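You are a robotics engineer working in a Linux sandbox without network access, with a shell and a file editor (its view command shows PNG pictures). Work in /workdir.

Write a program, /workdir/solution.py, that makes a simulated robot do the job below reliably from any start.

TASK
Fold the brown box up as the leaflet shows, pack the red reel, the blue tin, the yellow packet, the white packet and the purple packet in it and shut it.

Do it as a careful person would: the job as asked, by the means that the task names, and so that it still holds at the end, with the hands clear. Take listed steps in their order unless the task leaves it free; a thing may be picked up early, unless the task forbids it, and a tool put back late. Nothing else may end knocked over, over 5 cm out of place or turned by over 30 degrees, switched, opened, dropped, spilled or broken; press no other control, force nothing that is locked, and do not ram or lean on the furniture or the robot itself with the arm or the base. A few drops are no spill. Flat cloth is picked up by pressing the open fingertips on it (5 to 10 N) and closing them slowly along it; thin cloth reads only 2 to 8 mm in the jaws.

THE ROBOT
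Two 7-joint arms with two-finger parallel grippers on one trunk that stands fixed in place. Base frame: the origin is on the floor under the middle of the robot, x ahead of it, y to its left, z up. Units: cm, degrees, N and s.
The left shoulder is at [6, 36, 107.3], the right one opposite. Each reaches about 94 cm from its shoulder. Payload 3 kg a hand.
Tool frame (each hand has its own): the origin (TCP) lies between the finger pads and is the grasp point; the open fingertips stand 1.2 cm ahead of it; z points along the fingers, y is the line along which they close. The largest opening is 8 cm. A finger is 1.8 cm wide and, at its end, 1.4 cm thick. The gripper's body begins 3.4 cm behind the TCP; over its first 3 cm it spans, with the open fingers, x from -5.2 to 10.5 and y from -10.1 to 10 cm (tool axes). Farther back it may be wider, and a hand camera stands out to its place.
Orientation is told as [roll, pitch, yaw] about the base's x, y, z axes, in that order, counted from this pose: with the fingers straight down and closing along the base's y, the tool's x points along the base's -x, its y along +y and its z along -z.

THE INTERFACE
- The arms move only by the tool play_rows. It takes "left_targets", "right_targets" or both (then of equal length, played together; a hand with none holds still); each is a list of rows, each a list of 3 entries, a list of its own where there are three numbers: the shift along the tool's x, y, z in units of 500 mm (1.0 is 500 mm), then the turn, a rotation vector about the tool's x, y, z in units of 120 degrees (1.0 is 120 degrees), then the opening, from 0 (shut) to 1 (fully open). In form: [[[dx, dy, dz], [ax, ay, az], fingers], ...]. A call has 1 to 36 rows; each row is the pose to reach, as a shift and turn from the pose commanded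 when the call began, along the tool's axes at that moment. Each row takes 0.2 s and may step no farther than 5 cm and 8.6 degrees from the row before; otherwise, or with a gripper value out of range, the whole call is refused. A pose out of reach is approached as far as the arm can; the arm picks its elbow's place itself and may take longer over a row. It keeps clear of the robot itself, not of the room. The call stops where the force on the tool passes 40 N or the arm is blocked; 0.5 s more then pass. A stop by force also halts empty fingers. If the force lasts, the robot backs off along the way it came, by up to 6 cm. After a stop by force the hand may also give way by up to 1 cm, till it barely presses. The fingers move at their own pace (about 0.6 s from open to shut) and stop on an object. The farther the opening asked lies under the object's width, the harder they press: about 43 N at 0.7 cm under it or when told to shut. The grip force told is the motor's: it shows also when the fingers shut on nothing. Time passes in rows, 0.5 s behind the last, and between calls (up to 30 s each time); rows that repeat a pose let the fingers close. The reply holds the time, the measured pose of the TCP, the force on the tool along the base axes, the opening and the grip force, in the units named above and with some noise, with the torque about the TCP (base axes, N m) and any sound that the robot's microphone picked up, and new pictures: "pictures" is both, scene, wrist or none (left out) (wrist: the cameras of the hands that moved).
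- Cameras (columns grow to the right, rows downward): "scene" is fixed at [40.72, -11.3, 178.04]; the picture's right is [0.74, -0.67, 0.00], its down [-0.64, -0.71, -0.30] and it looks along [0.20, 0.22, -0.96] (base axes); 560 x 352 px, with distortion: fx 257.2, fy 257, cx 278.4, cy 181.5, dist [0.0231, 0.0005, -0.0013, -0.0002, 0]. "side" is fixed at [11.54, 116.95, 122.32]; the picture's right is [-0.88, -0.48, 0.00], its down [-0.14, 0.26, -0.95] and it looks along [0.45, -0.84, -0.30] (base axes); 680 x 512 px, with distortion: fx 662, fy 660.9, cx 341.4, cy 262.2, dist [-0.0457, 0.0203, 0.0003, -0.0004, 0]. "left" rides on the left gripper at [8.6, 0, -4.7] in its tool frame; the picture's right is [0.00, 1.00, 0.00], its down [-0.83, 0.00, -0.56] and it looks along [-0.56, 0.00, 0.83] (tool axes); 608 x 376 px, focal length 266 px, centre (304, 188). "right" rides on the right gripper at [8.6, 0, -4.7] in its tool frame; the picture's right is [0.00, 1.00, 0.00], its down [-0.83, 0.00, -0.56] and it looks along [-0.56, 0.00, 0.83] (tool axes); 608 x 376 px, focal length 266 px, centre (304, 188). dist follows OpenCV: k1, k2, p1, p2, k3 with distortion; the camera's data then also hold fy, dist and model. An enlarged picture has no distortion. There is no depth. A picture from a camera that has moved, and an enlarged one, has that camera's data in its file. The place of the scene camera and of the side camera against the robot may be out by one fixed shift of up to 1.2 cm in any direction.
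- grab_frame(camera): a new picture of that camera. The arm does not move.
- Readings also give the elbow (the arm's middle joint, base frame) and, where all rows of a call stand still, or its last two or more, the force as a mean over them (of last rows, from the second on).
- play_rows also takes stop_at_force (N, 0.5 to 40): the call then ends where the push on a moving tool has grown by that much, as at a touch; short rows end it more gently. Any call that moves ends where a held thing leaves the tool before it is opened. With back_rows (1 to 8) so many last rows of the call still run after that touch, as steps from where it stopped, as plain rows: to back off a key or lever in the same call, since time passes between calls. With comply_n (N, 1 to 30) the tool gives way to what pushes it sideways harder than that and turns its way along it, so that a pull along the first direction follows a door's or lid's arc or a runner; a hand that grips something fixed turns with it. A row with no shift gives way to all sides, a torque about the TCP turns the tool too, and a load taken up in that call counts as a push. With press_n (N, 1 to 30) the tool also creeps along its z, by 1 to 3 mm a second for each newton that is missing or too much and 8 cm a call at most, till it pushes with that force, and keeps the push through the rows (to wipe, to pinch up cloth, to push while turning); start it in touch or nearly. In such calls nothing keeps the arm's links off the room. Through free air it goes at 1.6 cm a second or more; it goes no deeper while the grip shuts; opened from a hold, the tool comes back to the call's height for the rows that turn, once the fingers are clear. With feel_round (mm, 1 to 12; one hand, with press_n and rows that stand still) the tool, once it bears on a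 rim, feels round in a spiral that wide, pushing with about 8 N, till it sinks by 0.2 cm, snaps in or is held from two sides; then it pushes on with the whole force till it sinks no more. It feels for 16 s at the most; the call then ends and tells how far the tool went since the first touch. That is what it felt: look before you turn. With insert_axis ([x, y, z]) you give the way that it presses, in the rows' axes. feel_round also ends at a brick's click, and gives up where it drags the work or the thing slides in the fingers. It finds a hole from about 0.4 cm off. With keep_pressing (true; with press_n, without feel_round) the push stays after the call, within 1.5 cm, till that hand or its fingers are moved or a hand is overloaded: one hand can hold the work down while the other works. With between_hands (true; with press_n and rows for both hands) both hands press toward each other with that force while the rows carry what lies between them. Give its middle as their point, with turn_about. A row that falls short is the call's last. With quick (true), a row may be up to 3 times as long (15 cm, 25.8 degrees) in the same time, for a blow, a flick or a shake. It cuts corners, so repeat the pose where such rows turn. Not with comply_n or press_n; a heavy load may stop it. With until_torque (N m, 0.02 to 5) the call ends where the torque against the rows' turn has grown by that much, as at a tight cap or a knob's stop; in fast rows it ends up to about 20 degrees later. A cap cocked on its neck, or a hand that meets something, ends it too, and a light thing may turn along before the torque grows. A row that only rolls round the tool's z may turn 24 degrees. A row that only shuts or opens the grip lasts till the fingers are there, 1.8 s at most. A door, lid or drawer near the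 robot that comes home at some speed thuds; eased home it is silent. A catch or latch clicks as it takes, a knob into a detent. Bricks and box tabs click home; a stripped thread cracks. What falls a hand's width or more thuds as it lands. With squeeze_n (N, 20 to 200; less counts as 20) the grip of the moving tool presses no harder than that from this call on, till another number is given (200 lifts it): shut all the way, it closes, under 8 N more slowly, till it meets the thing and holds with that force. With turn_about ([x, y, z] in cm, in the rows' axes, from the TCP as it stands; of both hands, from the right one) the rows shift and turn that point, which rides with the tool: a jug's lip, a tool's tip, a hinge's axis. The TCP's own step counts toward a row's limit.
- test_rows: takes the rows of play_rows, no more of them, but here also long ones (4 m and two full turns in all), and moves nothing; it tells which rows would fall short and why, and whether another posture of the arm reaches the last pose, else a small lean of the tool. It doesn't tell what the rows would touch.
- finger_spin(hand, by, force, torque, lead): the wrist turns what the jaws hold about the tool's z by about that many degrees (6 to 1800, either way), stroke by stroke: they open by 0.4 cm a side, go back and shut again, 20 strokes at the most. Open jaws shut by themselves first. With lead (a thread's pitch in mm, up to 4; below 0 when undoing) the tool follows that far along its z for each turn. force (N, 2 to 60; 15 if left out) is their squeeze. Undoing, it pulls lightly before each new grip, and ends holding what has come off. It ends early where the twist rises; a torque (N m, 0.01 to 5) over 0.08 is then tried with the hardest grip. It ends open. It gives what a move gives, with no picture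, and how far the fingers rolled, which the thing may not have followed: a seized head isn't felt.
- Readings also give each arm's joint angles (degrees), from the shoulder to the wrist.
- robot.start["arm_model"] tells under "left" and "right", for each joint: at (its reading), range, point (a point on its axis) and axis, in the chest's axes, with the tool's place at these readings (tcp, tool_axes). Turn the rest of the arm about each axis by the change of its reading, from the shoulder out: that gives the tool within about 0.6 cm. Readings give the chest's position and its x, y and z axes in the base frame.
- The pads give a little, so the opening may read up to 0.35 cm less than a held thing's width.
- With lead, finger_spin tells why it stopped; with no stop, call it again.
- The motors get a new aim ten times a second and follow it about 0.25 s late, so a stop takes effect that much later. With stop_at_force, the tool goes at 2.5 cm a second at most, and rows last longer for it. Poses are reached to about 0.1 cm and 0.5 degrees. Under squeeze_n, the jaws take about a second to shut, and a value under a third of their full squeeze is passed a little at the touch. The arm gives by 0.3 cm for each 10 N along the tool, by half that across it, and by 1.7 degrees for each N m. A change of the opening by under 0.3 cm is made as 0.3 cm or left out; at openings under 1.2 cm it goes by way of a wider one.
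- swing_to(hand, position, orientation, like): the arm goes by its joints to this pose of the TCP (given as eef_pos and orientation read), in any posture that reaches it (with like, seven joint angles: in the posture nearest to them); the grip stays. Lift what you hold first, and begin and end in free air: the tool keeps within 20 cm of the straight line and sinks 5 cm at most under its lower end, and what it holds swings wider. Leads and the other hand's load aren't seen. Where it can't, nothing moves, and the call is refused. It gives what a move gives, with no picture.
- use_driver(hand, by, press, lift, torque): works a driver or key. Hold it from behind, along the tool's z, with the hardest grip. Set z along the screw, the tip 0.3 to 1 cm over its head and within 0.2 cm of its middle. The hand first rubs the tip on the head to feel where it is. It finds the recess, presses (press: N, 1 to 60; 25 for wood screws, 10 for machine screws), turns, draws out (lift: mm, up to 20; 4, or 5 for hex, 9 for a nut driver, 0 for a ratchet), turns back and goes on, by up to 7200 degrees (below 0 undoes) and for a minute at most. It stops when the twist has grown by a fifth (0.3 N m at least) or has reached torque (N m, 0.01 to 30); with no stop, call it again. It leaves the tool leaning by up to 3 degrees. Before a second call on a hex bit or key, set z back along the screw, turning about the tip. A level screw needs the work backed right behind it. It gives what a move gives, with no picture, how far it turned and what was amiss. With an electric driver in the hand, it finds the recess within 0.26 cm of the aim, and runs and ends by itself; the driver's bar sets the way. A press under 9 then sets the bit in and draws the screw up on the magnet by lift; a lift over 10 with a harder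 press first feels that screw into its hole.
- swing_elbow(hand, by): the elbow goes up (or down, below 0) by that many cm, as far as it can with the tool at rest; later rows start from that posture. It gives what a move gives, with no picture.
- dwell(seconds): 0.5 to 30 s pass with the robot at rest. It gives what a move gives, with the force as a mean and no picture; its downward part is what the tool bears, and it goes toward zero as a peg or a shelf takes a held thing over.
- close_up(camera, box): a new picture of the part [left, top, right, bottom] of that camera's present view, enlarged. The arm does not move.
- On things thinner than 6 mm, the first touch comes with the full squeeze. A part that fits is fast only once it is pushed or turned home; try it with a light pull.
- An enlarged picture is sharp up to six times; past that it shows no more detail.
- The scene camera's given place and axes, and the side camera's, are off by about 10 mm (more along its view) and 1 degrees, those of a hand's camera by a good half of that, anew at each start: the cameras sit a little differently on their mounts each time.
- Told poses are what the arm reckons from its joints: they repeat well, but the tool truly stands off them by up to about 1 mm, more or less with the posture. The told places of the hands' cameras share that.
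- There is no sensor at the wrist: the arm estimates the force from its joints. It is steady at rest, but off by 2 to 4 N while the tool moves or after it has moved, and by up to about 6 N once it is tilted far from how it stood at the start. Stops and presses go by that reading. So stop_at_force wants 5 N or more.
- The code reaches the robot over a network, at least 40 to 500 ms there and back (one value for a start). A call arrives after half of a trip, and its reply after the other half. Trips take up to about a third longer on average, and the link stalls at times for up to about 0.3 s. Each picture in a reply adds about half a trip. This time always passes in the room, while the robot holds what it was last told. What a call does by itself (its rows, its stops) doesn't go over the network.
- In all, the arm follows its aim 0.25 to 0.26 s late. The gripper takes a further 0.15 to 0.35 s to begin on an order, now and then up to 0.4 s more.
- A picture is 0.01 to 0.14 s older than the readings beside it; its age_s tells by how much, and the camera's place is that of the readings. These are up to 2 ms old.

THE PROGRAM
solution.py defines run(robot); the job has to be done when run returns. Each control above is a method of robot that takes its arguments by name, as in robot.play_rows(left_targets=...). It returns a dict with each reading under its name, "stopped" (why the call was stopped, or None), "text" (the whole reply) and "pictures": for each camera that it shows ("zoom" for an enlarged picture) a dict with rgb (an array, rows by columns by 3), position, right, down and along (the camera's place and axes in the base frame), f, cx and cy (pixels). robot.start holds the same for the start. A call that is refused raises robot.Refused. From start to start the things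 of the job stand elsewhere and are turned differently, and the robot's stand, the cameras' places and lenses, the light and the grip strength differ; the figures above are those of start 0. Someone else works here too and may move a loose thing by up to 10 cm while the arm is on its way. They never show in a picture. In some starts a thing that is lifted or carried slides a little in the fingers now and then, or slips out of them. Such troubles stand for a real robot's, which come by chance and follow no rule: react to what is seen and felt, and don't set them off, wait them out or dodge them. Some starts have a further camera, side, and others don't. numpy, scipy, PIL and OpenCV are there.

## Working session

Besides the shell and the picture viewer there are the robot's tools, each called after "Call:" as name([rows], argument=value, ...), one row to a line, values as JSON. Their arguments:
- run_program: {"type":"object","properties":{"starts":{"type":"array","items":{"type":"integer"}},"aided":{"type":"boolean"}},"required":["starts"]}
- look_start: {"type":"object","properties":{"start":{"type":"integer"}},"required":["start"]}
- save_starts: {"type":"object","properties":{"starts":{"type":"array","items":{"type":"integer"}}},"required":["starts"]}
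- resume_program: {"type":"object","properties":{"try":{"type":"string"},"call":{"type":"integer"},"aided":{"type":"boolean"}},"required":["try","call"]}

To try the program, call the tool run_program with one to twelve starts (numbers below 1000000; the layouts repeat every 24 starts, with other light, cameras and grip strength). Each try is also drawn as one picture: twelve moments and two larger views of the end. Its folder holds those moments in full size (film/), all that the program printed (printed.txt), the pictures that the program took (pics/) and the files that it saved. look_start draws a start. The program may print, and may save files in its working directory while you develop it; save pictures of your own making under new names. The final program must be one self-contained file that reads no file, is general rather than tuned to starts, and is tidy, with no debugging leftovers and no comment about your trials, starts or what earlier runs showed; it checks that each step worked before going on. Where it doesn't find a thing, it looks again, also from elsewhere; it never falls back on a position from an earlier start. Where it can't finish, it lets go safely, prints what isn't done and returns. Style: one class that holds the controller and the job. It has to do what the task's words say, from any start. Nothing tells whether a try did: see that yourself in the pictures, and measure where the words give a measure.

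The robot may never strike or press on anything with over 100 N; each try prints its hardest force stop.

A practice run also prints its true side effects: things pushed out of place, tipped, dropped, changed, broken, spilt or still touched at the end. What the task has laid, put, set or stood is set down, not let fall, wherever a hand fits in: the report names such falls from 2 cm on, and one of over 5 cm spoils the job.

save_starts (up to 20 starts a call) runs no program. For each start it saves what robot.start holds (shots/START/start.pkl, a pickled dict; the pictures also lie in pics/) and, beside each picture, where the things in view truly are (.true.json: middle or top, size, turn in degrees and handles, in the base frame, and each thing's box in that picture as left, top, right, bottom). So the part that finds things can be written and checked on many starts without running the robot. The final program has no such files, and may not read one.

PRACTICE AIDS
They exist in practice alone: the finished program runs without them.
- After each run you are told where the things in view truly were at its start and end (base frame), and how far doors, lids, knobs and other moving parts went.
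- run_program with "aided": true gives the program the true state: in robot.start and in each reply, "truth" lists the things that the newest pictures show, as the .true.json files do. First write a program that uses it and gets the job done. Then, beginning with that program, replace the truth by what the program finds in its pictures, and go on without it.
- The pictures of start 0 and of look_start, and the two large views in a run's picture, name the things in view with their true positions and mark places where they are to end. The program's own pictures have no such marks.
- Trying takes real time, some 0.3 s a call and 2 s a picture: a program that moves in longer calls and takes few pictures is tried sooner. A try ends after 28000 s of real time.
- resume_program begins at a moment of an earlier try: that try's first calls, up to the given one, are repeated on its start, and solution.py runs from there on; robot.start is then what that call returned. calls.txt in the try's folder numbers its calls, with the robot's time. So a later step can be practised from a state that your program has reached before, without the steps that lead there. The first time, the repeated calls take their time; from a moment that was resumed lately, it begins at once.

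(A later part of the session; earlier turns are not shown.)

```bash
cd /workdir && wc -l dev/src/*.py && cat dev/src/10_head.py dev/src/20_motion.py
```

```text
  216 dev/src/10_head.py
  144 dev/src/20_motion.py
  195 dev/src/30_vision.py
   92 dev/src/35_items.py
  245 dev/src/40_layout.py
  219 dev/src/50_fold.py
   89 dev/src/60_pack.py
   68 dev/src/90_job.py
 1268 total
"""Folds the mailer box, packs five small things into it and shuts it.

Lengths are in cm and angles in degrees. The box frame has its origin on the table under the
middle of the box's floor, +y toward the lid and +x toward the robot once the blank is laid out.
A pose is a tuple (TCP position, tool axes, opening) in the base frame; None in a waypoint keeps
that entry as it is.
"""
from contextlib import suppress
from functools import partial

import cv2
import numpy as np
from scipy import ndimage
from scipy.optimize import least_squares
from scipy.spatial.transform import Rotation

X, Y, Z = np.eye(3)
DOWN = np.diag([-1.0, 1.0, -1.0])
HANDS = {"left": 1, "right": -1}

# Points of the tool: between the fingertips, their edge away from the camera, and toward it.
TIP, TOE, HEEL = (0, 0, 1.2), (-0.9, 0, 1.2), (0.9, 0, 1.2)
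FINGER = 1.18

# Colours as (log red/green, log blue/green): the table's own, the others relative to it.
TABLE = (-0.18, -0.2)
CARD = (0.38, -0.12)

# Things to pack: colour, length, width, height, round.
ITEMS = {
    "yellow packet": ((0.37, -1.0), 7.0, 3.8, 1.8, False),
    "purple packet": ((0.48, 0.65), 7.8, 3.4, 1.8, False),
    "white packet": ((0.21, 0.13), 6.4, 5.0, 1.7, False),
    "red reel": ((1.0, 0.15), 5.2, 5.2, 1.9, True),
    "blue tin": ((-0.1, 0.55), 5.3, 5.3, 1.9, True),
}

# Where each thing goes in the box, and along which axis the fingers close on it there.
SLOTS = {
    "yellow packet": ((5.1, -2.8), X),
    "purple packet": ((-5.3, -2.8), X),
    "white packet": ((0, -1.7), Y),
    "red reel": ((-4.2, 4.2), X),
    "blue tin": ((4.2, 4.2), X),
}

THICK = 0.3
MIDDLE = (0, 7.4, 0)
# The working place of the box: its floor's middle lies this far in from the edge, at this y.
INSET, LATERAL = 4.3, 2.0
CELL = 0.25


def vec(*values):
    return np.array(values, float)


def unit(v):
    return np.asarray(v, float) / np.linalg.norm(v)


def sin(angle):
    return np.sin(np.radians(angle))


def cos(angle):
    return np.cos(np.radians(angle))


def wrap(angle, period=360):
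    return (angle + period / 2) % period - period / 2


def heading(v):
    return np.degrees(np.arctan2(v[1], v[0]))


def level(angle):
    return vec(cos(angle), sin(angle), 0)


def raised(out, angle):
    """The level direction `out`, swung up by an angle."""
    return cos(angle) * out + sin(angle) * Z


def sweep(start, end, step=8):
    return np.linspace(start, end, int(abs(end - start) / step) + 2)[1:]


def turn(axis, angle):
    return Rotation.from_rotvec(unit(axis) * angle, degrees=True).as_matrix()


def aim(camera, lean=0, toward=None):
    """Tool axes with the fingers down, the camera on the given side and the wrist leaning."""
    x = unit(camera)
    upright = np.column_stack([x, np.cross(x, Z), -Z])
    return turn(np.cross(Z, x if toward is None else toward), lean) @ upright


def attitude(hand, axes):
    """Tool axes as (lean about x, lean about y, yaw), the yaw within that hand's range."""
    axis = np.cross(Z, -axes[:, 2])
    size = max(np.linalg.norm(axis), 1e-9)
    lean = axis / size * np.degrees(np.arctan2(size, -axes[2, 2]))
    upright = Rotation.from_rotvec(-lean, degrees=True).as_matrix() @ axes @ DOWN
    middle = -75 * HANDS[hand]
    return vec(*lean[:2], middle + wrap(heading(upright[:, 0]) - middle))


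def blend(hand, start, end, share):
    """The pose part of the way between two poses."""
    first, last = attitude(hand, start[1]), attitude(hand, end[1])
    *lean, yaw = first + share * (last - first)
    axes = Rotation.from_rotvec([*lean, 0], degrees=True).as_matrix() @ turn(Z, yaw) @ DOWN
    return start[0] + share * (end[0] - start[0]), axes, start[2] + share * (end[2] - start[2])


def largest(mask):
    """The largest connected part of a mask."""
    labels, _ = ndimage.label(mask)
    return mask & (labels == np.bincount(labels[mask], minlength=1).argmax())


def blank_panels():
    """The blank's panels as name: (parent, hinge point, direction from the hinge, outline)."""
    def across(*rows):
        return [(x, y) for x, y in rows] + [(-x, y) for x, y in rows[::-1]]

    panels = {
        "floor": (None, None, None, across((10.15, -8.65), (10.15, 8.65))),
        "front": ("floor", (0, -8.65), -Y, across((10.3, -8.65), (10.3, -13.96))),
        "rim": ("front", (0, -13.96), -Y, across((9.9, -13.96), (9.9, -14.63))),
        "inner": ("rim", (0, -14.63), -Y, across((9.9, -14.63), (9.55, -19.7))),
        "back": ("floor", (0, 8.65), Y, across((10.15, 8.65), (10.15, 13.95))),
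        "lid": ("back", (0, 13.95), Y, across((9.75, 13.95), (9.75, 30.25))),
        "flap": ("lid", (0, 30.25), Y, across((9.25, 30.25), (8.05, 34.8))),
    }
    side = [(10.15, -8.35), (15.45, -8.35), (15.45, 8.35), (10.15, 8.35)]
    ear = [(10.45, 8.31), (15.25, 8.31), (15.25, 12.4), (14.25, 14.25), (10.45, 14.25)]
    tab = [(4.0, -19.7), (7.2, -19.7), (7.2, -20.0), (4.0, -20.0)]
    wing = [(9.75, 14.7), (10.5, 14.85), (11.5, 15.45), (12.4, 16.4), (13.4, 18.0),
            (14.2, 19.6), (14.2, 27.95), (9.75, 29.65)]
    for end, sx in (("near", 1), ("far", -1)):
        panels[f"{end} side"] = ("floor", (10.15 * sx, 0), sx * X, np.array(side) * (sx, 1))
        panels[f"{end} tab"] = ("inner", (0, -19.7), -Y, np.array(tab) * (sx, 1))
        panels[f"{end} wing"] = ("lid", (9.7 * sx, 0), sx * X, np.array(wing) * (sx, 1))
        for wall, sy in (("front", -1), ("back", 1)):
            panels[f"{end} {wall} ear"] = (f"{end} side", (0, 8.31 * sy), sy * Y,
                                           np.array(ear) * (sx, sy))
    return panels


PANELS = blank_panels()


def solids(angles):
    """The corners of each panel in the box frame, with its hinges at the given angles."""
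    frames, corners = {}, {}
    for name, (parent, hinge, out, outline) in PANELS.items():
        axes, origin = frames.get(parent, (np.eye(3), np.zeros(3)))
        if angles.get(name):
            pivot = vec(*hinge, THICK / 2)
            fold = turn(np.cross(out, Z), angles[name])
            axes, origin = axes @ fold, origin + axes @ (pivot - fold @ pivot)
        frames[name] = axes, origin
        flat = np.array([(x, y, z) for z in (0, THICK) for x, y in outline])
        corners[name] = flat @ axes.T + origin
    return corners


class BoxPacker:
    """The controller and the job."""

    def __init__(self, robot):
        self.robot = robot
        self.reading = robot.start
        self.arms = robot.start["arm_model"]
        self.heard = ""
        self.carrying = False
        self.goal = {hand: (*self.measured(hand), robot.start[f"{hand}_width"]) for hand in HANDS}
        self.mounts = {camera: np.zeros(6) for camera in ("scene", *HANDS)}
        self.tints = {camera: vec(*TABLE) for camera in self.mounts}
        self.table = None
        self.edge = None
        self.ground = None
        self.leaflet = None
        self.box = None
        self.angles = {}
        self.items = {}

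    # ---------------------------------------------------------------- frames

    def box_axes(self):
        return turn(Z, self.box[2])

    def to_base(self, points, box=None):
        x, y, yaw = self.box if box is None else box
        return np.asarray(points) @ turn(Z, yaw).T + (x, y, self.table)

    def to_box(self, points):
        return (np.asarray(points) - (*self.box[:2], self.table)) @ self.box_axes()

    def overhang(self, y):
        """The x of the table's edge in the box frame, at that y."""
        return (self.edge - self.box[0] + y * sin(self.box[2])) / cos(self.box[2])

    def pose(self, point, axes, opening=None, at=TIP):
        """The pose that puts the tool's point `at` on a point of the box frame."""
        return self.to_base(np.asarray(point) - axes @ at), self.box_axes() @ axes, opening

    def measured(self, hand):
        angles = Rotation.from_euler("xyz", self.reading[f"{hand}_orientation"], degrees=True)
        return vec(*self.reading[f"{hand}_eef_pos"]), angles.as_matrix() @ DOWN


    # ---------------------------------------------------------------- moving

    def call(self, control, **arguments):
        reply = getattr(self.robot, control)(**arguments)
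        self.reading = {**self.reading, **reply}
        self.heard += reply["text"]
        return reply

    def wait(self, seconds):
        self.call("dwell", seconds=seconds)

    def plan_rows(self, paths, step):
        """Splits the hands' waypoints into rows, which slow down toward the last waypoint."""
        now, rows = {hand: self.goal[hand] for hand in paths}, []
        count = max(map(len, paths.values()))
        for index in range(count):
            aims = {hand: tuple(old if new is None else new
                                for new, old in zip(path[min(index, len(path) - 1)], now[hand]))
                    for hand, path in paths.items()}
            way = max(np.linalg.norm(aims[h][0] - now[h][0]) for h in paths)
            twist = max(np.linalg.norm(attitude(h, aims[h][1]) - attitude(h, now[h][1]))
                        for h in paths)
            parts = max(1, int(np.ceil(max(way / step, twist / 7.5) - 1e-6)))
            tail = [0.0]
            if index == count - 1 and way / parts > 1:
                for stride in (0.25, 0.55, 1.0, 1.6, 2.4):
                    if stride < way / parts and tail[-1] * way + stride < way - 0.3:
                        tail.append(tail[-1] + stride / way)
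            steady = np.linspace(0, 1 - tail[-1], int(np.ceil(parts * (1 - tail[-1]))) + 1)
            for share in (*steady[1:-1], *(1 - np.array(tail[::-1]))):
                rows.append({hand: blend(hand, now[hand], aims[hand], share) for hand in paths})
            now = aims
        return rows

    def relative(self, hand, pose):
        """A pose as a row of play_rows."""
        position, axes, _ = self.goal[hand]
        twist = Rotation.from_matrix(axes.T @ pose[1]).as_rotvec(degrees=True)
        return [((pose[0] - position) @ axes / 50).tolist(), (twist / 120).tolist(),
                float(np.clip(pose[2] / 8, 0, 1))]

    def move(self, paths, step=3.0, hold=0, **options):
        """Takes the hands through their waypoints together; tells if a touch ended it early."""
        rows = self.plan_rows(paths, step)
        rows += rows[-1:] * hold
        for first in range(0, len(rows), 36):
            batch = rows[first:first + 36]
            targets = {f"{hand}_targets": [self.relative(hand, row[hand]) for row in batch]
                       for hand in paths}
            reply = self.call("play_rows", **targets, **options)
            self.goal.update(batch[-1])
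            short = "out of reach" in reply["text"]
            if not (short or reply["stopped"]):
                continue
            for hand in paths:
                self.goal[hand] = (*self.measured(hand), self.goal[hand][2])
            if "held thing" in reply["text"] and not short:
                if self.carrying:
                    raise RuntimeError("the thing slipped out of the fingers")
                for hand in paths:
                    self.goal[hand] = (*self.measured(hand), reply[f"{hand}_width"])
                return self.move({hand: [rows[-1][hand]] for hand in paths}, step, hold, **options)
            if short or "stop_at_force" not in options:
                raise RuntimeError("a pose is out of reach" if short else "a hand was stopped")
            return True
        return False

    def go(self, hand, *poses, **options):
        return self.move({hand: poses}, **options)

    def grip(self, hand, opening, **options):
        self.go(hand, (None, None, opening), hold=4, **options)

    def above(self, pose, height=12):
        """The pose, lifted so that its TCP is at least that high over the table."""
        return vec(*pose[0][:2], max(pose[0][2], self.table + height)), pose[1], pose[2]

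    def lift(self, *hands, height=12, step=3.0):
        self.move({hand: [self.above(self.goal[hand], height)] for hand in hands}, step)

    def travel(self, height=12, **poses):
        """Takes the hands up, round by their own sides, and down to the poses."""
        paths = {}
        for hand, pose in poses.items():
            start, end = self.above(self.goal[hand], height), self.above(pose, height)
            middle, side = blend(hand, start, end, 0.5), HANDS[hand]
            if np.linalg.norm(attitude(hand, start[1]) - attitude(hand, end[1])) > 40:
                middle[0][1] += side * np.clip(17 - side * (middle[0][1] - self.box[1]), 0, 13)
            paths[hand] = [start, middle, end]
            if self.elbow_angle(hand, self.reading[f"{hand}_joint angles"]) < -10:
                self.go(hand, start)
                self.spread_elbow(hand)
        self.move(paths, step=4)
        for hand in poses:
            self.spread_elbow(hand)
        lower = {hand: [pose] for hand, pose in poses.items() if pose[0][2] < self.table + height}
        if lower:
            self.move(lower)

    # ---------------------------------------------------------------- the arms' posture

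    def shoulder(self, hand):
        return np.add(self.reading["chest position"], self.arms[hand]["point"][0])

    def linkage(self, hand, joints):
        """The TCP, the tool's axes and the joints' places at the given joint angles."""
        arm = self.arms[hand]
        axes, origin, points = np.eye(3), vec(*self.reading["chest position"]), []
        for axis, point, change in zip(arm["axis"], np.array(arm["point"]),
                                       np.subtract(joints, arm["at"])):
            points.append(axes @ point + origin)
            bend = turn(axis, change)
            axes, origin = axes @ bend, origin + axes @ (point - bend @ point)
        return axes @ arm["tcp"] + origin, axes @ np.transpose(arm["tool_axes"]), points

    def elbow_angle(self, hand, joints):
        """How far the elbow is swung outward from straight up."""
        _, shoulder, _, elbow, wrist, *_ = self.linkage(hand, joints)[2]
        along, upper = unit(wrist - shoulder), elbow - shoulder
        left = unit(np.cross(Z, along))
        return HANDS[hand] * heading((upper @ np.cross(along, left), upper @ left))

    def spread_elbow(self, hand):
        """Swings the elbow outward, where the arms stay out of each other's way."""
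        joints = vec(*self.reading[f"{hand}_joint angles"])
        if 12 < self.elbow_angle(hand, joints) < 55 and joints[1] > 0:
            return
        position, axes = self.measured(hand)

        def misses(trial):
            tcp, tool, _ = self.linkage(hand, trial)
            twist = Rotation.from_matrix(tool @ axes.T).as_rotvec(degrees=True)
            return [*(tcp - position), *(twist / 2), (self.elbow_angle(hand, trial) - 30) / 10]

        low, high = np.transpose(self.arms[hand]["range"])
        seed = np.clip([-40, 40, 70, joints[3], -45, *joints[5:]], low + 6, high - 6)
        like = least_squares(misses, seed, bounds=(low + 5, high - 5), max_nfev=40).x
        try:
            self.call("swing_to", hand=hand, position=position.tolist(), like=like.tolist(),
                      orientation=self.reading[f"{hand}_orientation"])
        except self.robot.Refused:
            return
        self.goal[hand] = (*self.measured(hand), self.goal[hand][2])
```

```bash
cd /workdir && cat dev/src/50_fold.py dev/src/90_job.py dev/build.py dev/xt.py
```

```text
    # ---------------------------------------------------------------- folding

    def pin(self, point, axes, opening, depth):
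        """The pose in which the fingertips press on card at a point; below 0 they hover."""
        return self.pose(vec(*point[:2], THICK - depth + 0.9 * abs(axes[2, 0])), axes, opening)

    def ramp(self, hinge, out, opening, radius, angle, gap=None):
        """The pose in which slanted fingers bear a panel from below, at that angle.

        Behind a panel on the far side the hand starts more upright, to stay within reach.
        """
        lean = np.interp(angle, (40, 125), (10, 35)) if out[0] < 0 else 35
        camera = -X if out[0] else out
        edge = -0.9 * (camera @ out)
        if angle > 145:
            edge, radius = -edge, radius - 1.8 + min(1, (angle - 145) / 12)
        if gap is None:
            gap = 0.8 * np.tan(np.radians(np.clip(90 - lean - angle, 0, 55)))
        point = hinge + radius * raised(out, angle) + (THICK / 2 + gap) * raised(out, angle - 90)
        return self.pose(point, aim(camera, lean, out), opening, (edge, 0, 1.2))

    def bend_far(self, name):
        """Starts the crease of a far panel: it is pinned down while the blank is tipped up."""
        half, y, width = (10.15, 1, 5.3) if "side" in name else (9.7, 22, 4.5)
        pin = partial(self.pin, (-half - 1.7, y + 4), aim(-X, 10), 3)
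        ramp, radius = partial(self.ramp, vec(-half, y - 2, THICK / 2), X, 3), 2 * half + width - 0.8
        ready = ramp(radius + 2.5, 0, 1.4)
        self.travel(left=self.above(ready, 4), right=pin(-0.7))
        self.go("right", pin(1.3), step=0.4, hold=1)
        self.go("left", ready, ramp(radius, 0, 1.4), *(ramp(radius, a) for a in sweep(0, 63)),
                step=1.5, hold=1)
        self.wait(4)
        self.go("left", *(ramp(radius, a) for a in sweep(63, 25)), step=1.8)
        self.move({"left": [*(ramp(radius, a) for a in (20, 15, 10, 5, 0)), ramp(radius, 0, 1.6)],
                   "right": [pin(1.3)] * 2 + [pin(0.9), pin(0.6), pin(0.4)]}, step=1.2)
        self.go("right", pin(-2), step=0.4)
        self.move({"left": [ready, self.above(ready)], "right": [self.above(pin(0))]})

    def crease(self, name, hinge, width, top, opening, pin):
        """Bends a panel to `top` and holds it there, as card springs about halfway back.

        One hand pins the blank down. The other comes from below, beyond the table's edge,
        or from behind where the panel already stands up a little.
        """
        out = PANELS[name][2]
        push, hold = ("left", "right") if out[0] > 0 else ("right", "left")
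        ramp, radius = partial(self.ramp, vec(*hinge, THICK / 2), out, opening), width - 0.8
        start = max(self.angles.get(name, 0) - 10, 28 if out[0] < 0 else 0)
        under = ramp(radius, start, None if start else 1.4)
        ready = (under[0] + (1.5 if start else 2.5) * self.box_axes() @ out, *under[1:])
        self.travel(**{push: self.above(ready, 4), hold: pin(-0.7)})
        self.go(hold, pin(0.95), step=0.4, hold=1)
        self.go(push, ready, under, *(ramp(radius, a) for a in sweep(start, top)), step=0.7, hold=1)
        if top > 145:
            self.go(push, (2 * self.goal[push][0] - self.measured(push)[0], None, None), hold=2)
        self.wait(5)
        loose = top / 2 - 5
        self.go(push, *(ramp(radius, a) for a in sweep(top, loose)), step=1.2)
        clear = ramp(radius + 2.5, loose)
        self.move({push: [clear, self.above(clear)], hold: [pin(-0.7), self.above(pin(0))]})

    def fold_side(self, name):
        out = PANELS[name][2]
        self.crease(name, (10.15 * out[0], -5 * min(out[0], 0)), 5.3, 141, 3,
                    partial(self.pin, (-0.5 - 3 * out[0], 1), aim(-out), 8))

    def fold_wing(self, name):
        out = PANELS[name][2]
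        self.crease(name, (9.7 * out[0], 23.8), 4.5, 162, 4,
                    partial(self.pin, (-0.5 - 1.5 * out[0], 22), aim(-out, 12), 4))

    def fold_flap(self, name):
        self.crease(name, (self.overhang(33) + 2.3, 30.25), 4.55, 135, 0,
                    partial(self.pin, (-1, 22), aim(-Y, 12), 8))

    def fold_ear(self, name):
        """Swings an ear inward with one finger, then pinches it against its side wall."""
        parent, _, along, _ = PANELS[name]
        out, wall = PANELS[parent][2], self.angles[parent]
        push, hold, top = ("left", "right", 144) if "front" in name else ("right", "left", 160)
        up, inward = raised(out, wall), raised(out, wall + 90)
        axes = turn(np.cross(Z, out), 90 - wall) @ aim(along, 25)
        hinge = 10.15 * out + 8.31 * along + THICK / 2 * Z
        side = np.sign(axes[:, 1] @ inward)

        def behind(angle, opening=4.5, height=3.5, gap=0):
            point = (hinge + height * up + 3.4 * (cos(angle) * along + sin(angle) * inward)
                     + (THICK / 2 + gap) * (sin(angle) * along - cos(angle) * inward))
            face = opening / 2 + FINGER * np.clip((100 - angle) / 20, 0, 1)
            return self.pose(point, axes, opening, (-0.9, side * face, 1.2))

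        def pinched(angle):
            return behind(angle, 3.4 * sin(angle) + THICK / 2 * (1 + abs(cos(angle))))

        pin = partial(self.pin, -7 * along, aim(X * HANDS[hold]), 8)
        self.travel(**{push: self.above(behind(0, gap=1.2), 10), hold: pin(-0.7)})
        self.go(hold, pin(0.8), step=0.4, hold=1)
        self.go(push, behind(0, gap=1.2))
        self.go(push, *map(behind, (0, 15, 30, 45, 60, 75, 90, 102)), step=0.9)
        for angle in range(112, top, 16):
            self.go(push, pinched(angle), step=0.4, hold=1)
        self.go(push, pinched(top), step=0.3, hold=3)
        self.wait(4.5)
        self.go(push, pinched(top - 20), pinched(112), step=0.4, hold=1)
        self.go(push, behind(102), behind(85), behind(65), behind(65, height=7), step=1.2)
        self.move({push: [self.above(self.goal[push])], hold: [pin(-0.7), self.above(pin(0))]})

    def roll_front(self, _):
        """Raises the front wall and rolls the inner wall over the ears."""
        hinge, side = vec(0, -8.65, THICK / 2), np.sign(aim(X)[:, 1] @ Y)

        def behind(wall, bend, lean=25, opening=5.5, radius=4.5, gap=0):
            along, under = raised(-Y, wall + bend), raised(-Y, wall + bend - 90)
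            closing = raised(Y, lean)
            point = (hinge + 5.31 * raised(-Y, wall) + radius * along + (THICK / 2 + gap) * under
                     + 0.67 * raised(-Y, wall + np.clip(bend - 13, bend / 2, 90))
                     - FINGER * (closing if closing @ under < 0 else along))
            if opening is None:
                opening = point[1] + 8.8 + 0.06 * (90 - wall)
            return self.pose(point, aim(X, lean, -Y), opening, (0, side * opening / 2, 1.2))

        pin = partial(self.pin, (0, 10), aim(-X), 8)
        ramp = partial(self.ramp, hinge + 12.4 * X, -Y, 8)
        self.travel(left=self.above(ramp(13, 0, 1.3), 5), right=pin(-0.7))
        self.go("right", pin(0.9), step=0.4, hold=1)
        self.go("left", ramp(13, 0, 1.3), ramp(10, 0, 1.3), *(ramp(10, a) for a in sweep(0, 75)),
                step=1, hold=3)
        self.go("left", *(ramp(10, a) for a in sweep(75, 40)), ramp(14, 25), step=1.5)
        self.travel(left=behind(20, 0, opening=0, radius=8, gap=0.6))
        self.go("left", *(behind(a, 0, opening=0, gap=np.interp(a, (20, 60), (0.6, 0)))
                          for a in (20, 25, 35, 45, 55, 65, 75)), behind(85, 0), step=1)
        self.go("left", *(behind(92, bend) for bend in range(0, 91, 10)), step=0.7)
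        self.go("left", behind(91, 100), step=0.5, hold=2)
        self.wait(4)
        for wall, bend in ((86, 85), (80, 75), (72, 65), (72, 80), (72, 95), (75, 110)):
            self.go("left", behind(wall, bend), step=0.5, hold=2)
        self.go("right", pin(-0.6), self.pose((0, 12, 5.4), aim(-X)),
                self.pose((0, 22, 9.4), aim(-X)))
        self.go("left", behind(80, 118, 12), step=0.5, hold=2)
        self.go("left", behind(82, 125, 0), step=0.5, hold=2)
        for bends in ((132, 140), (147, 155)):
            self.go("left", *(behind(np.interp(bend, (110, 140, 180), (79, 85, 90)), bend, 0, None)
                              for bend in bends), step=0.6, hold=1)
        self.latch_front()

    def latch_front(self):
        """Squares the rim with the palm and pinches the inner wall till its tabs click home."""
        def astride(y, height, opening):
            self.go("left", self.pose((0, y, height), aim(X), opening), step=0.25, hold=3)

        self.heard = ""
        astride(-7.9, 2.0, 1.9)
        astride(-7.8, 1.4, 2.1)
        astride(-7.7, 0.2, 2.8)
        astride(-7.5, -0.1, 2.8)
        self.wait(3)
        for _ in range(3):
            astride(-7.5, 1.7, 2.8)
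            astride(-8.1, 1.7, 1.4)
            astride(-8.1, 0.2, 1.4)
            astride(-8.3, 0.2, 0)
            self.grip("left", 3)
            astride(-8.32, 1.8, 3)
            astride(-8.25, -0.1, 3)
            if self.heard.count("click") >= 2:
                break
        self.lift("left", step=1)

    def raise_back(self, _):
        """Lifts the lid by its end, then pushes the back wall upright from behind."""
        hinge = vec(self.overhang(30) + 3, 8.65, THICK / 2)

        def behind(angle, radius, depth=0, lean=35):
            axes = aim(Y, lean)
            point = hinge + radius * raised(Y, angle) + THICK / 2 * raised(Y, angle - 90)
            return self.pose(point + depth * axes[:, 2], axes, 0, TOE)

        self.travel(left=self.pose((0, -8.32, 7), aim(X), 3),
                    right=self.above(behind(0, 24.3, 1.6), 4))
        self.go("left", self.pose((0, -8.32, 2.6), aim(X)), step=0.8)
        self.grip("left", 0)
        self.go("right", behind(0, 24.3, 1.6), behind(0, 22.1, 1.6),
                *(behind(a, 21.5, 1.2 + 0.04 * a) for a in (3, 8, 15)), step=0.8, hold=1)
        self.go("right", *(behind(a, 21.5, 1.2 + 0.04 * a) for a in (22, 30, 38, 46, 54)),
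                behind(62, 17.5), behind(70, 17.5), step=1.3, hold=1)
        self.go("right", *(self.pose((hinge[0], y, z), aim(Y, 42), 0, TOE)
                           for y, z in ((13, 15), (12.4, 9), (12.3, 3.7))), step=1.2, hold=1)
        self.go("right", *(behind(a, 4.6, lean=42) for a in (55, 65, 75, 85, 94)), step=0.7, hold=1)
        self.wait(5)
        self.go("right", *(self.pose((hinge[0], y, z), aim(Y, 42), 0, TOE)
                           for y, z in ((13.5, 4.7), (22.5, 7.7))), step=1.5)
        self.grip("left", 4)
        self.lift("left")

    def shut(self, _):
        """Lowers the lid with one hand; the other backs the front wall and tucks the flap in."""
        def on_lid(wall, lid, radius, gap=0):
            point = (vec(0, 8.65, THICK / 2) + 5.3 * raised(Y, wall) + radius * raised(Y, wall + lid)
                     + (THICK / 2 + gap) * raised(Y, wall + lid - 90))
            return self.pose(point, aim(Y, np.clip(176 - wall - lid, 0, 35)), 6, TOE)

        def in_front(y, height, at=TOE):
            return self.pose((0, y, height), aim(-Y, 35), 5, at)

        lid = self.angles["lid"] + 5
        self.travel(left=in_front(-10, 4.8), right=on_lid(30, lid - 20, 8))
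        self.go("left", in_front(-8.8, 4.8), step=0.4)
        self.go("right", *(on_lid(wall, lid, 3) for wall in range(40, 91, 10)), step=1.2, hold=1)
        self.go("right", on_lid(90, 42, 3.5), step=1, hold=1)
        self.go("right", on_lid(90, 55, 3.7), on_lid(90, 68, 4), step=0.5, hold=1)
        self.go("left", in_front(-11, 5.5), in_front(-11, 8.6), in_front(-7, 8.6), step=0.6, hold=1)
        self.move({"left": [in_front(-7.4, 7.2)], "right": [on_lid(90, 79, 4.2)]}, step=0.3, hold=1)
        self.go("left", in_front(-11, 9), step=0.6)
        self.go("right", on_lid(90, 84, 5), on_lid(90, 90, 5.5), on_lid(90, 90, 6, -0.4),
                step=0.3, hold=2)
        self.go("left", in_front(-6, 9, HEEL), in_front(-6, 5.0, HEEL), step=0.5, hold=2)
        self.wait(6)
        self.lift("left", "right", height=14, step=1)

    # ---------------------------------------------------------------- the job

    def withdraw(self):
        """Lets go and takes both hands up."""
        self.carrying = False
        for hand in HANDS:
            with suppress(RuntimeError):
                self.grip(hand, min(self.reading[f"{hand}_width"] + 1, 8))
                self.lift(hand, step=1.5)

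    def fold(self, name, action, rest):
        self.lay_out()
        action(name)
        self.angles.update(rest)
        self.look()

    def clear_table(self):
        self.lay_out()
        for name in self.by_nearness():
            self.stow(name, self.work_area())
        self.look()

    def push_on(self):
        """Pushes the box wholly onto the table."""
        def beside(x):
            return self.pose((x, 0, 2.5), aim(X), 8, TOE)

        self.travel(left=beside(12))
        self.go("left", beside(3), step=0.7, hold=1)
        self.go("left", beside(5))
        self.lift("left")
        self.box[0] += 7.3
        self.look()

    def steps(self):
        tray = dict.fromkeys([n for n in PANELS if n.endswith(("side", "front ear"))]
                             + ["front", "rim", "inner"], 90)
        folds = [("far side", self.bend_far, {"far side": 30})]
        folds += [(name, self.fold_side, {name: 80}) for name in ("far side", "near side")]
        folds += [(name, self.fold_ear, {name: 84 if "front" in name else 98})
                  for name in ("far front ear", "near front ear", "far back ear", "near back ear")]
        folds += [("front", self.roll_front, tray), ("far wing", self.bend_far, {"far wing": 30})]
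        folds += [(name, self.fold_wing, {name: 97}) for name in ("far wing", "near wing")]
        folds += [("flap", self.fold_flap, {"flap": 79}),
                  ("back", self.raise_back, {"back": 57, "lid": 22})]
        return ([("find the blank and the things", self.survey),
                 ("lay the blank out", self.clear_table)]
                + [(f"fold the {fold[0]}", partial(self.fold, *fold)) for fold in folds]
                + [(f"pack the {name}", partial(self.pack, name)) for name in SLOTS]
                + [("shut the box", partial(self.fold, "lid", self.shut,
                                            dict.fromkeys(("back", "lid", "flap"), 90))),
                   ("push the box onto the table", self.push_on)])

    def work(self):
        steps = self.steps()
        for index, (_, step) in enumerate(steps):
            try:
                step()
            except (RuntimeError, self.robot.Refused) as trouble:
                self.withdraw()
                print(f"Stopped: {trouble}. Not done:", ", ".join(name for name, _ in steps[index:]))
                return
        print("The box is folded, packed and shut.")


def run(robot):
    BoxPacker(robot).work()
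#!/usr/bin/env python3
"""build.py [final | key=value ...]: first= last= trace=a,b dump=0 guard=0 resume=run:index extra=file"""
import sys,glob,zlib,base64,pickle
src=''.join(open(f).read() for f in sorted(glob.glob('/workdir/dev/src/*.py')))
if 'final' not in sys.argv:
    o=dict(a.split('=') for a in sys.argv[1:]); state=None; first=int(o.get('first',0))
    if 'resume' in o:
        r,i=o['resume'].split(':'); raw=open(f'/workdir/runs/{r}/state{int(i):02d}.pkl','rb').read(); n,first,_=pickle.loads(raw); print('resume',r,'call',n); state=base64.b64encode(zlib.compress(raw)).decode()
    src+=open('/workdir/dev/wrap.py').read()+f"FIRST,LAST,TRACE,DUMP,GUARD={first},{o.get('last')},{[t for t in o.get('trace','').split(',') if t]},{o.get('dump',1)},{o.get('guard',0)}\nSTATE={state!r}\n"
    if 'extra' in o: src+=open(o['extra']).read()
open('/workdir/solution.py','w').write(src); compile(src,'solution.py','exec')
def zoom(s,cam,p,size,name):
    pic=s.call('grab_frame',camera=cam)['pictures'][cam]; pic=dict(pic,camera=cam,axes=np.column_stack([pic[k] for k in('right','down','along')]))
    P=s.to_base(p); c=s.project(pic,P,s.mounts.get(cam,np.zeros(6))); r=size/2*pic['f']/((P-pic['position'])@pic['axes'][:,2]); H,W=pic['rgb'].shape[:2]
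    box=[int(max(c[0]-r,0)),int(max(c[1]-r*.6,0)),int(min(c[0]+r,W)),int(min(c[1]+r*.6,H))]
    cv2.imwrite(f'z_{name}.png',s.call('close_up',camera=cam,box=box)['pictures']['zoom']['rgb'][...,::-1])
def st(s,tag,*hands):
    r=s.reading; s.tr(f'{tag} '+' '.join(f"{h[0]}{s.to_box(s.measured(h)[0]+s.measured(h)[1]@TIP).round(2)} F{(np.array(r[h+'_contact_force'])@s.box_axes()).round(0)} w{r[h+'_width']:.2f}" for h in hands),True)
```

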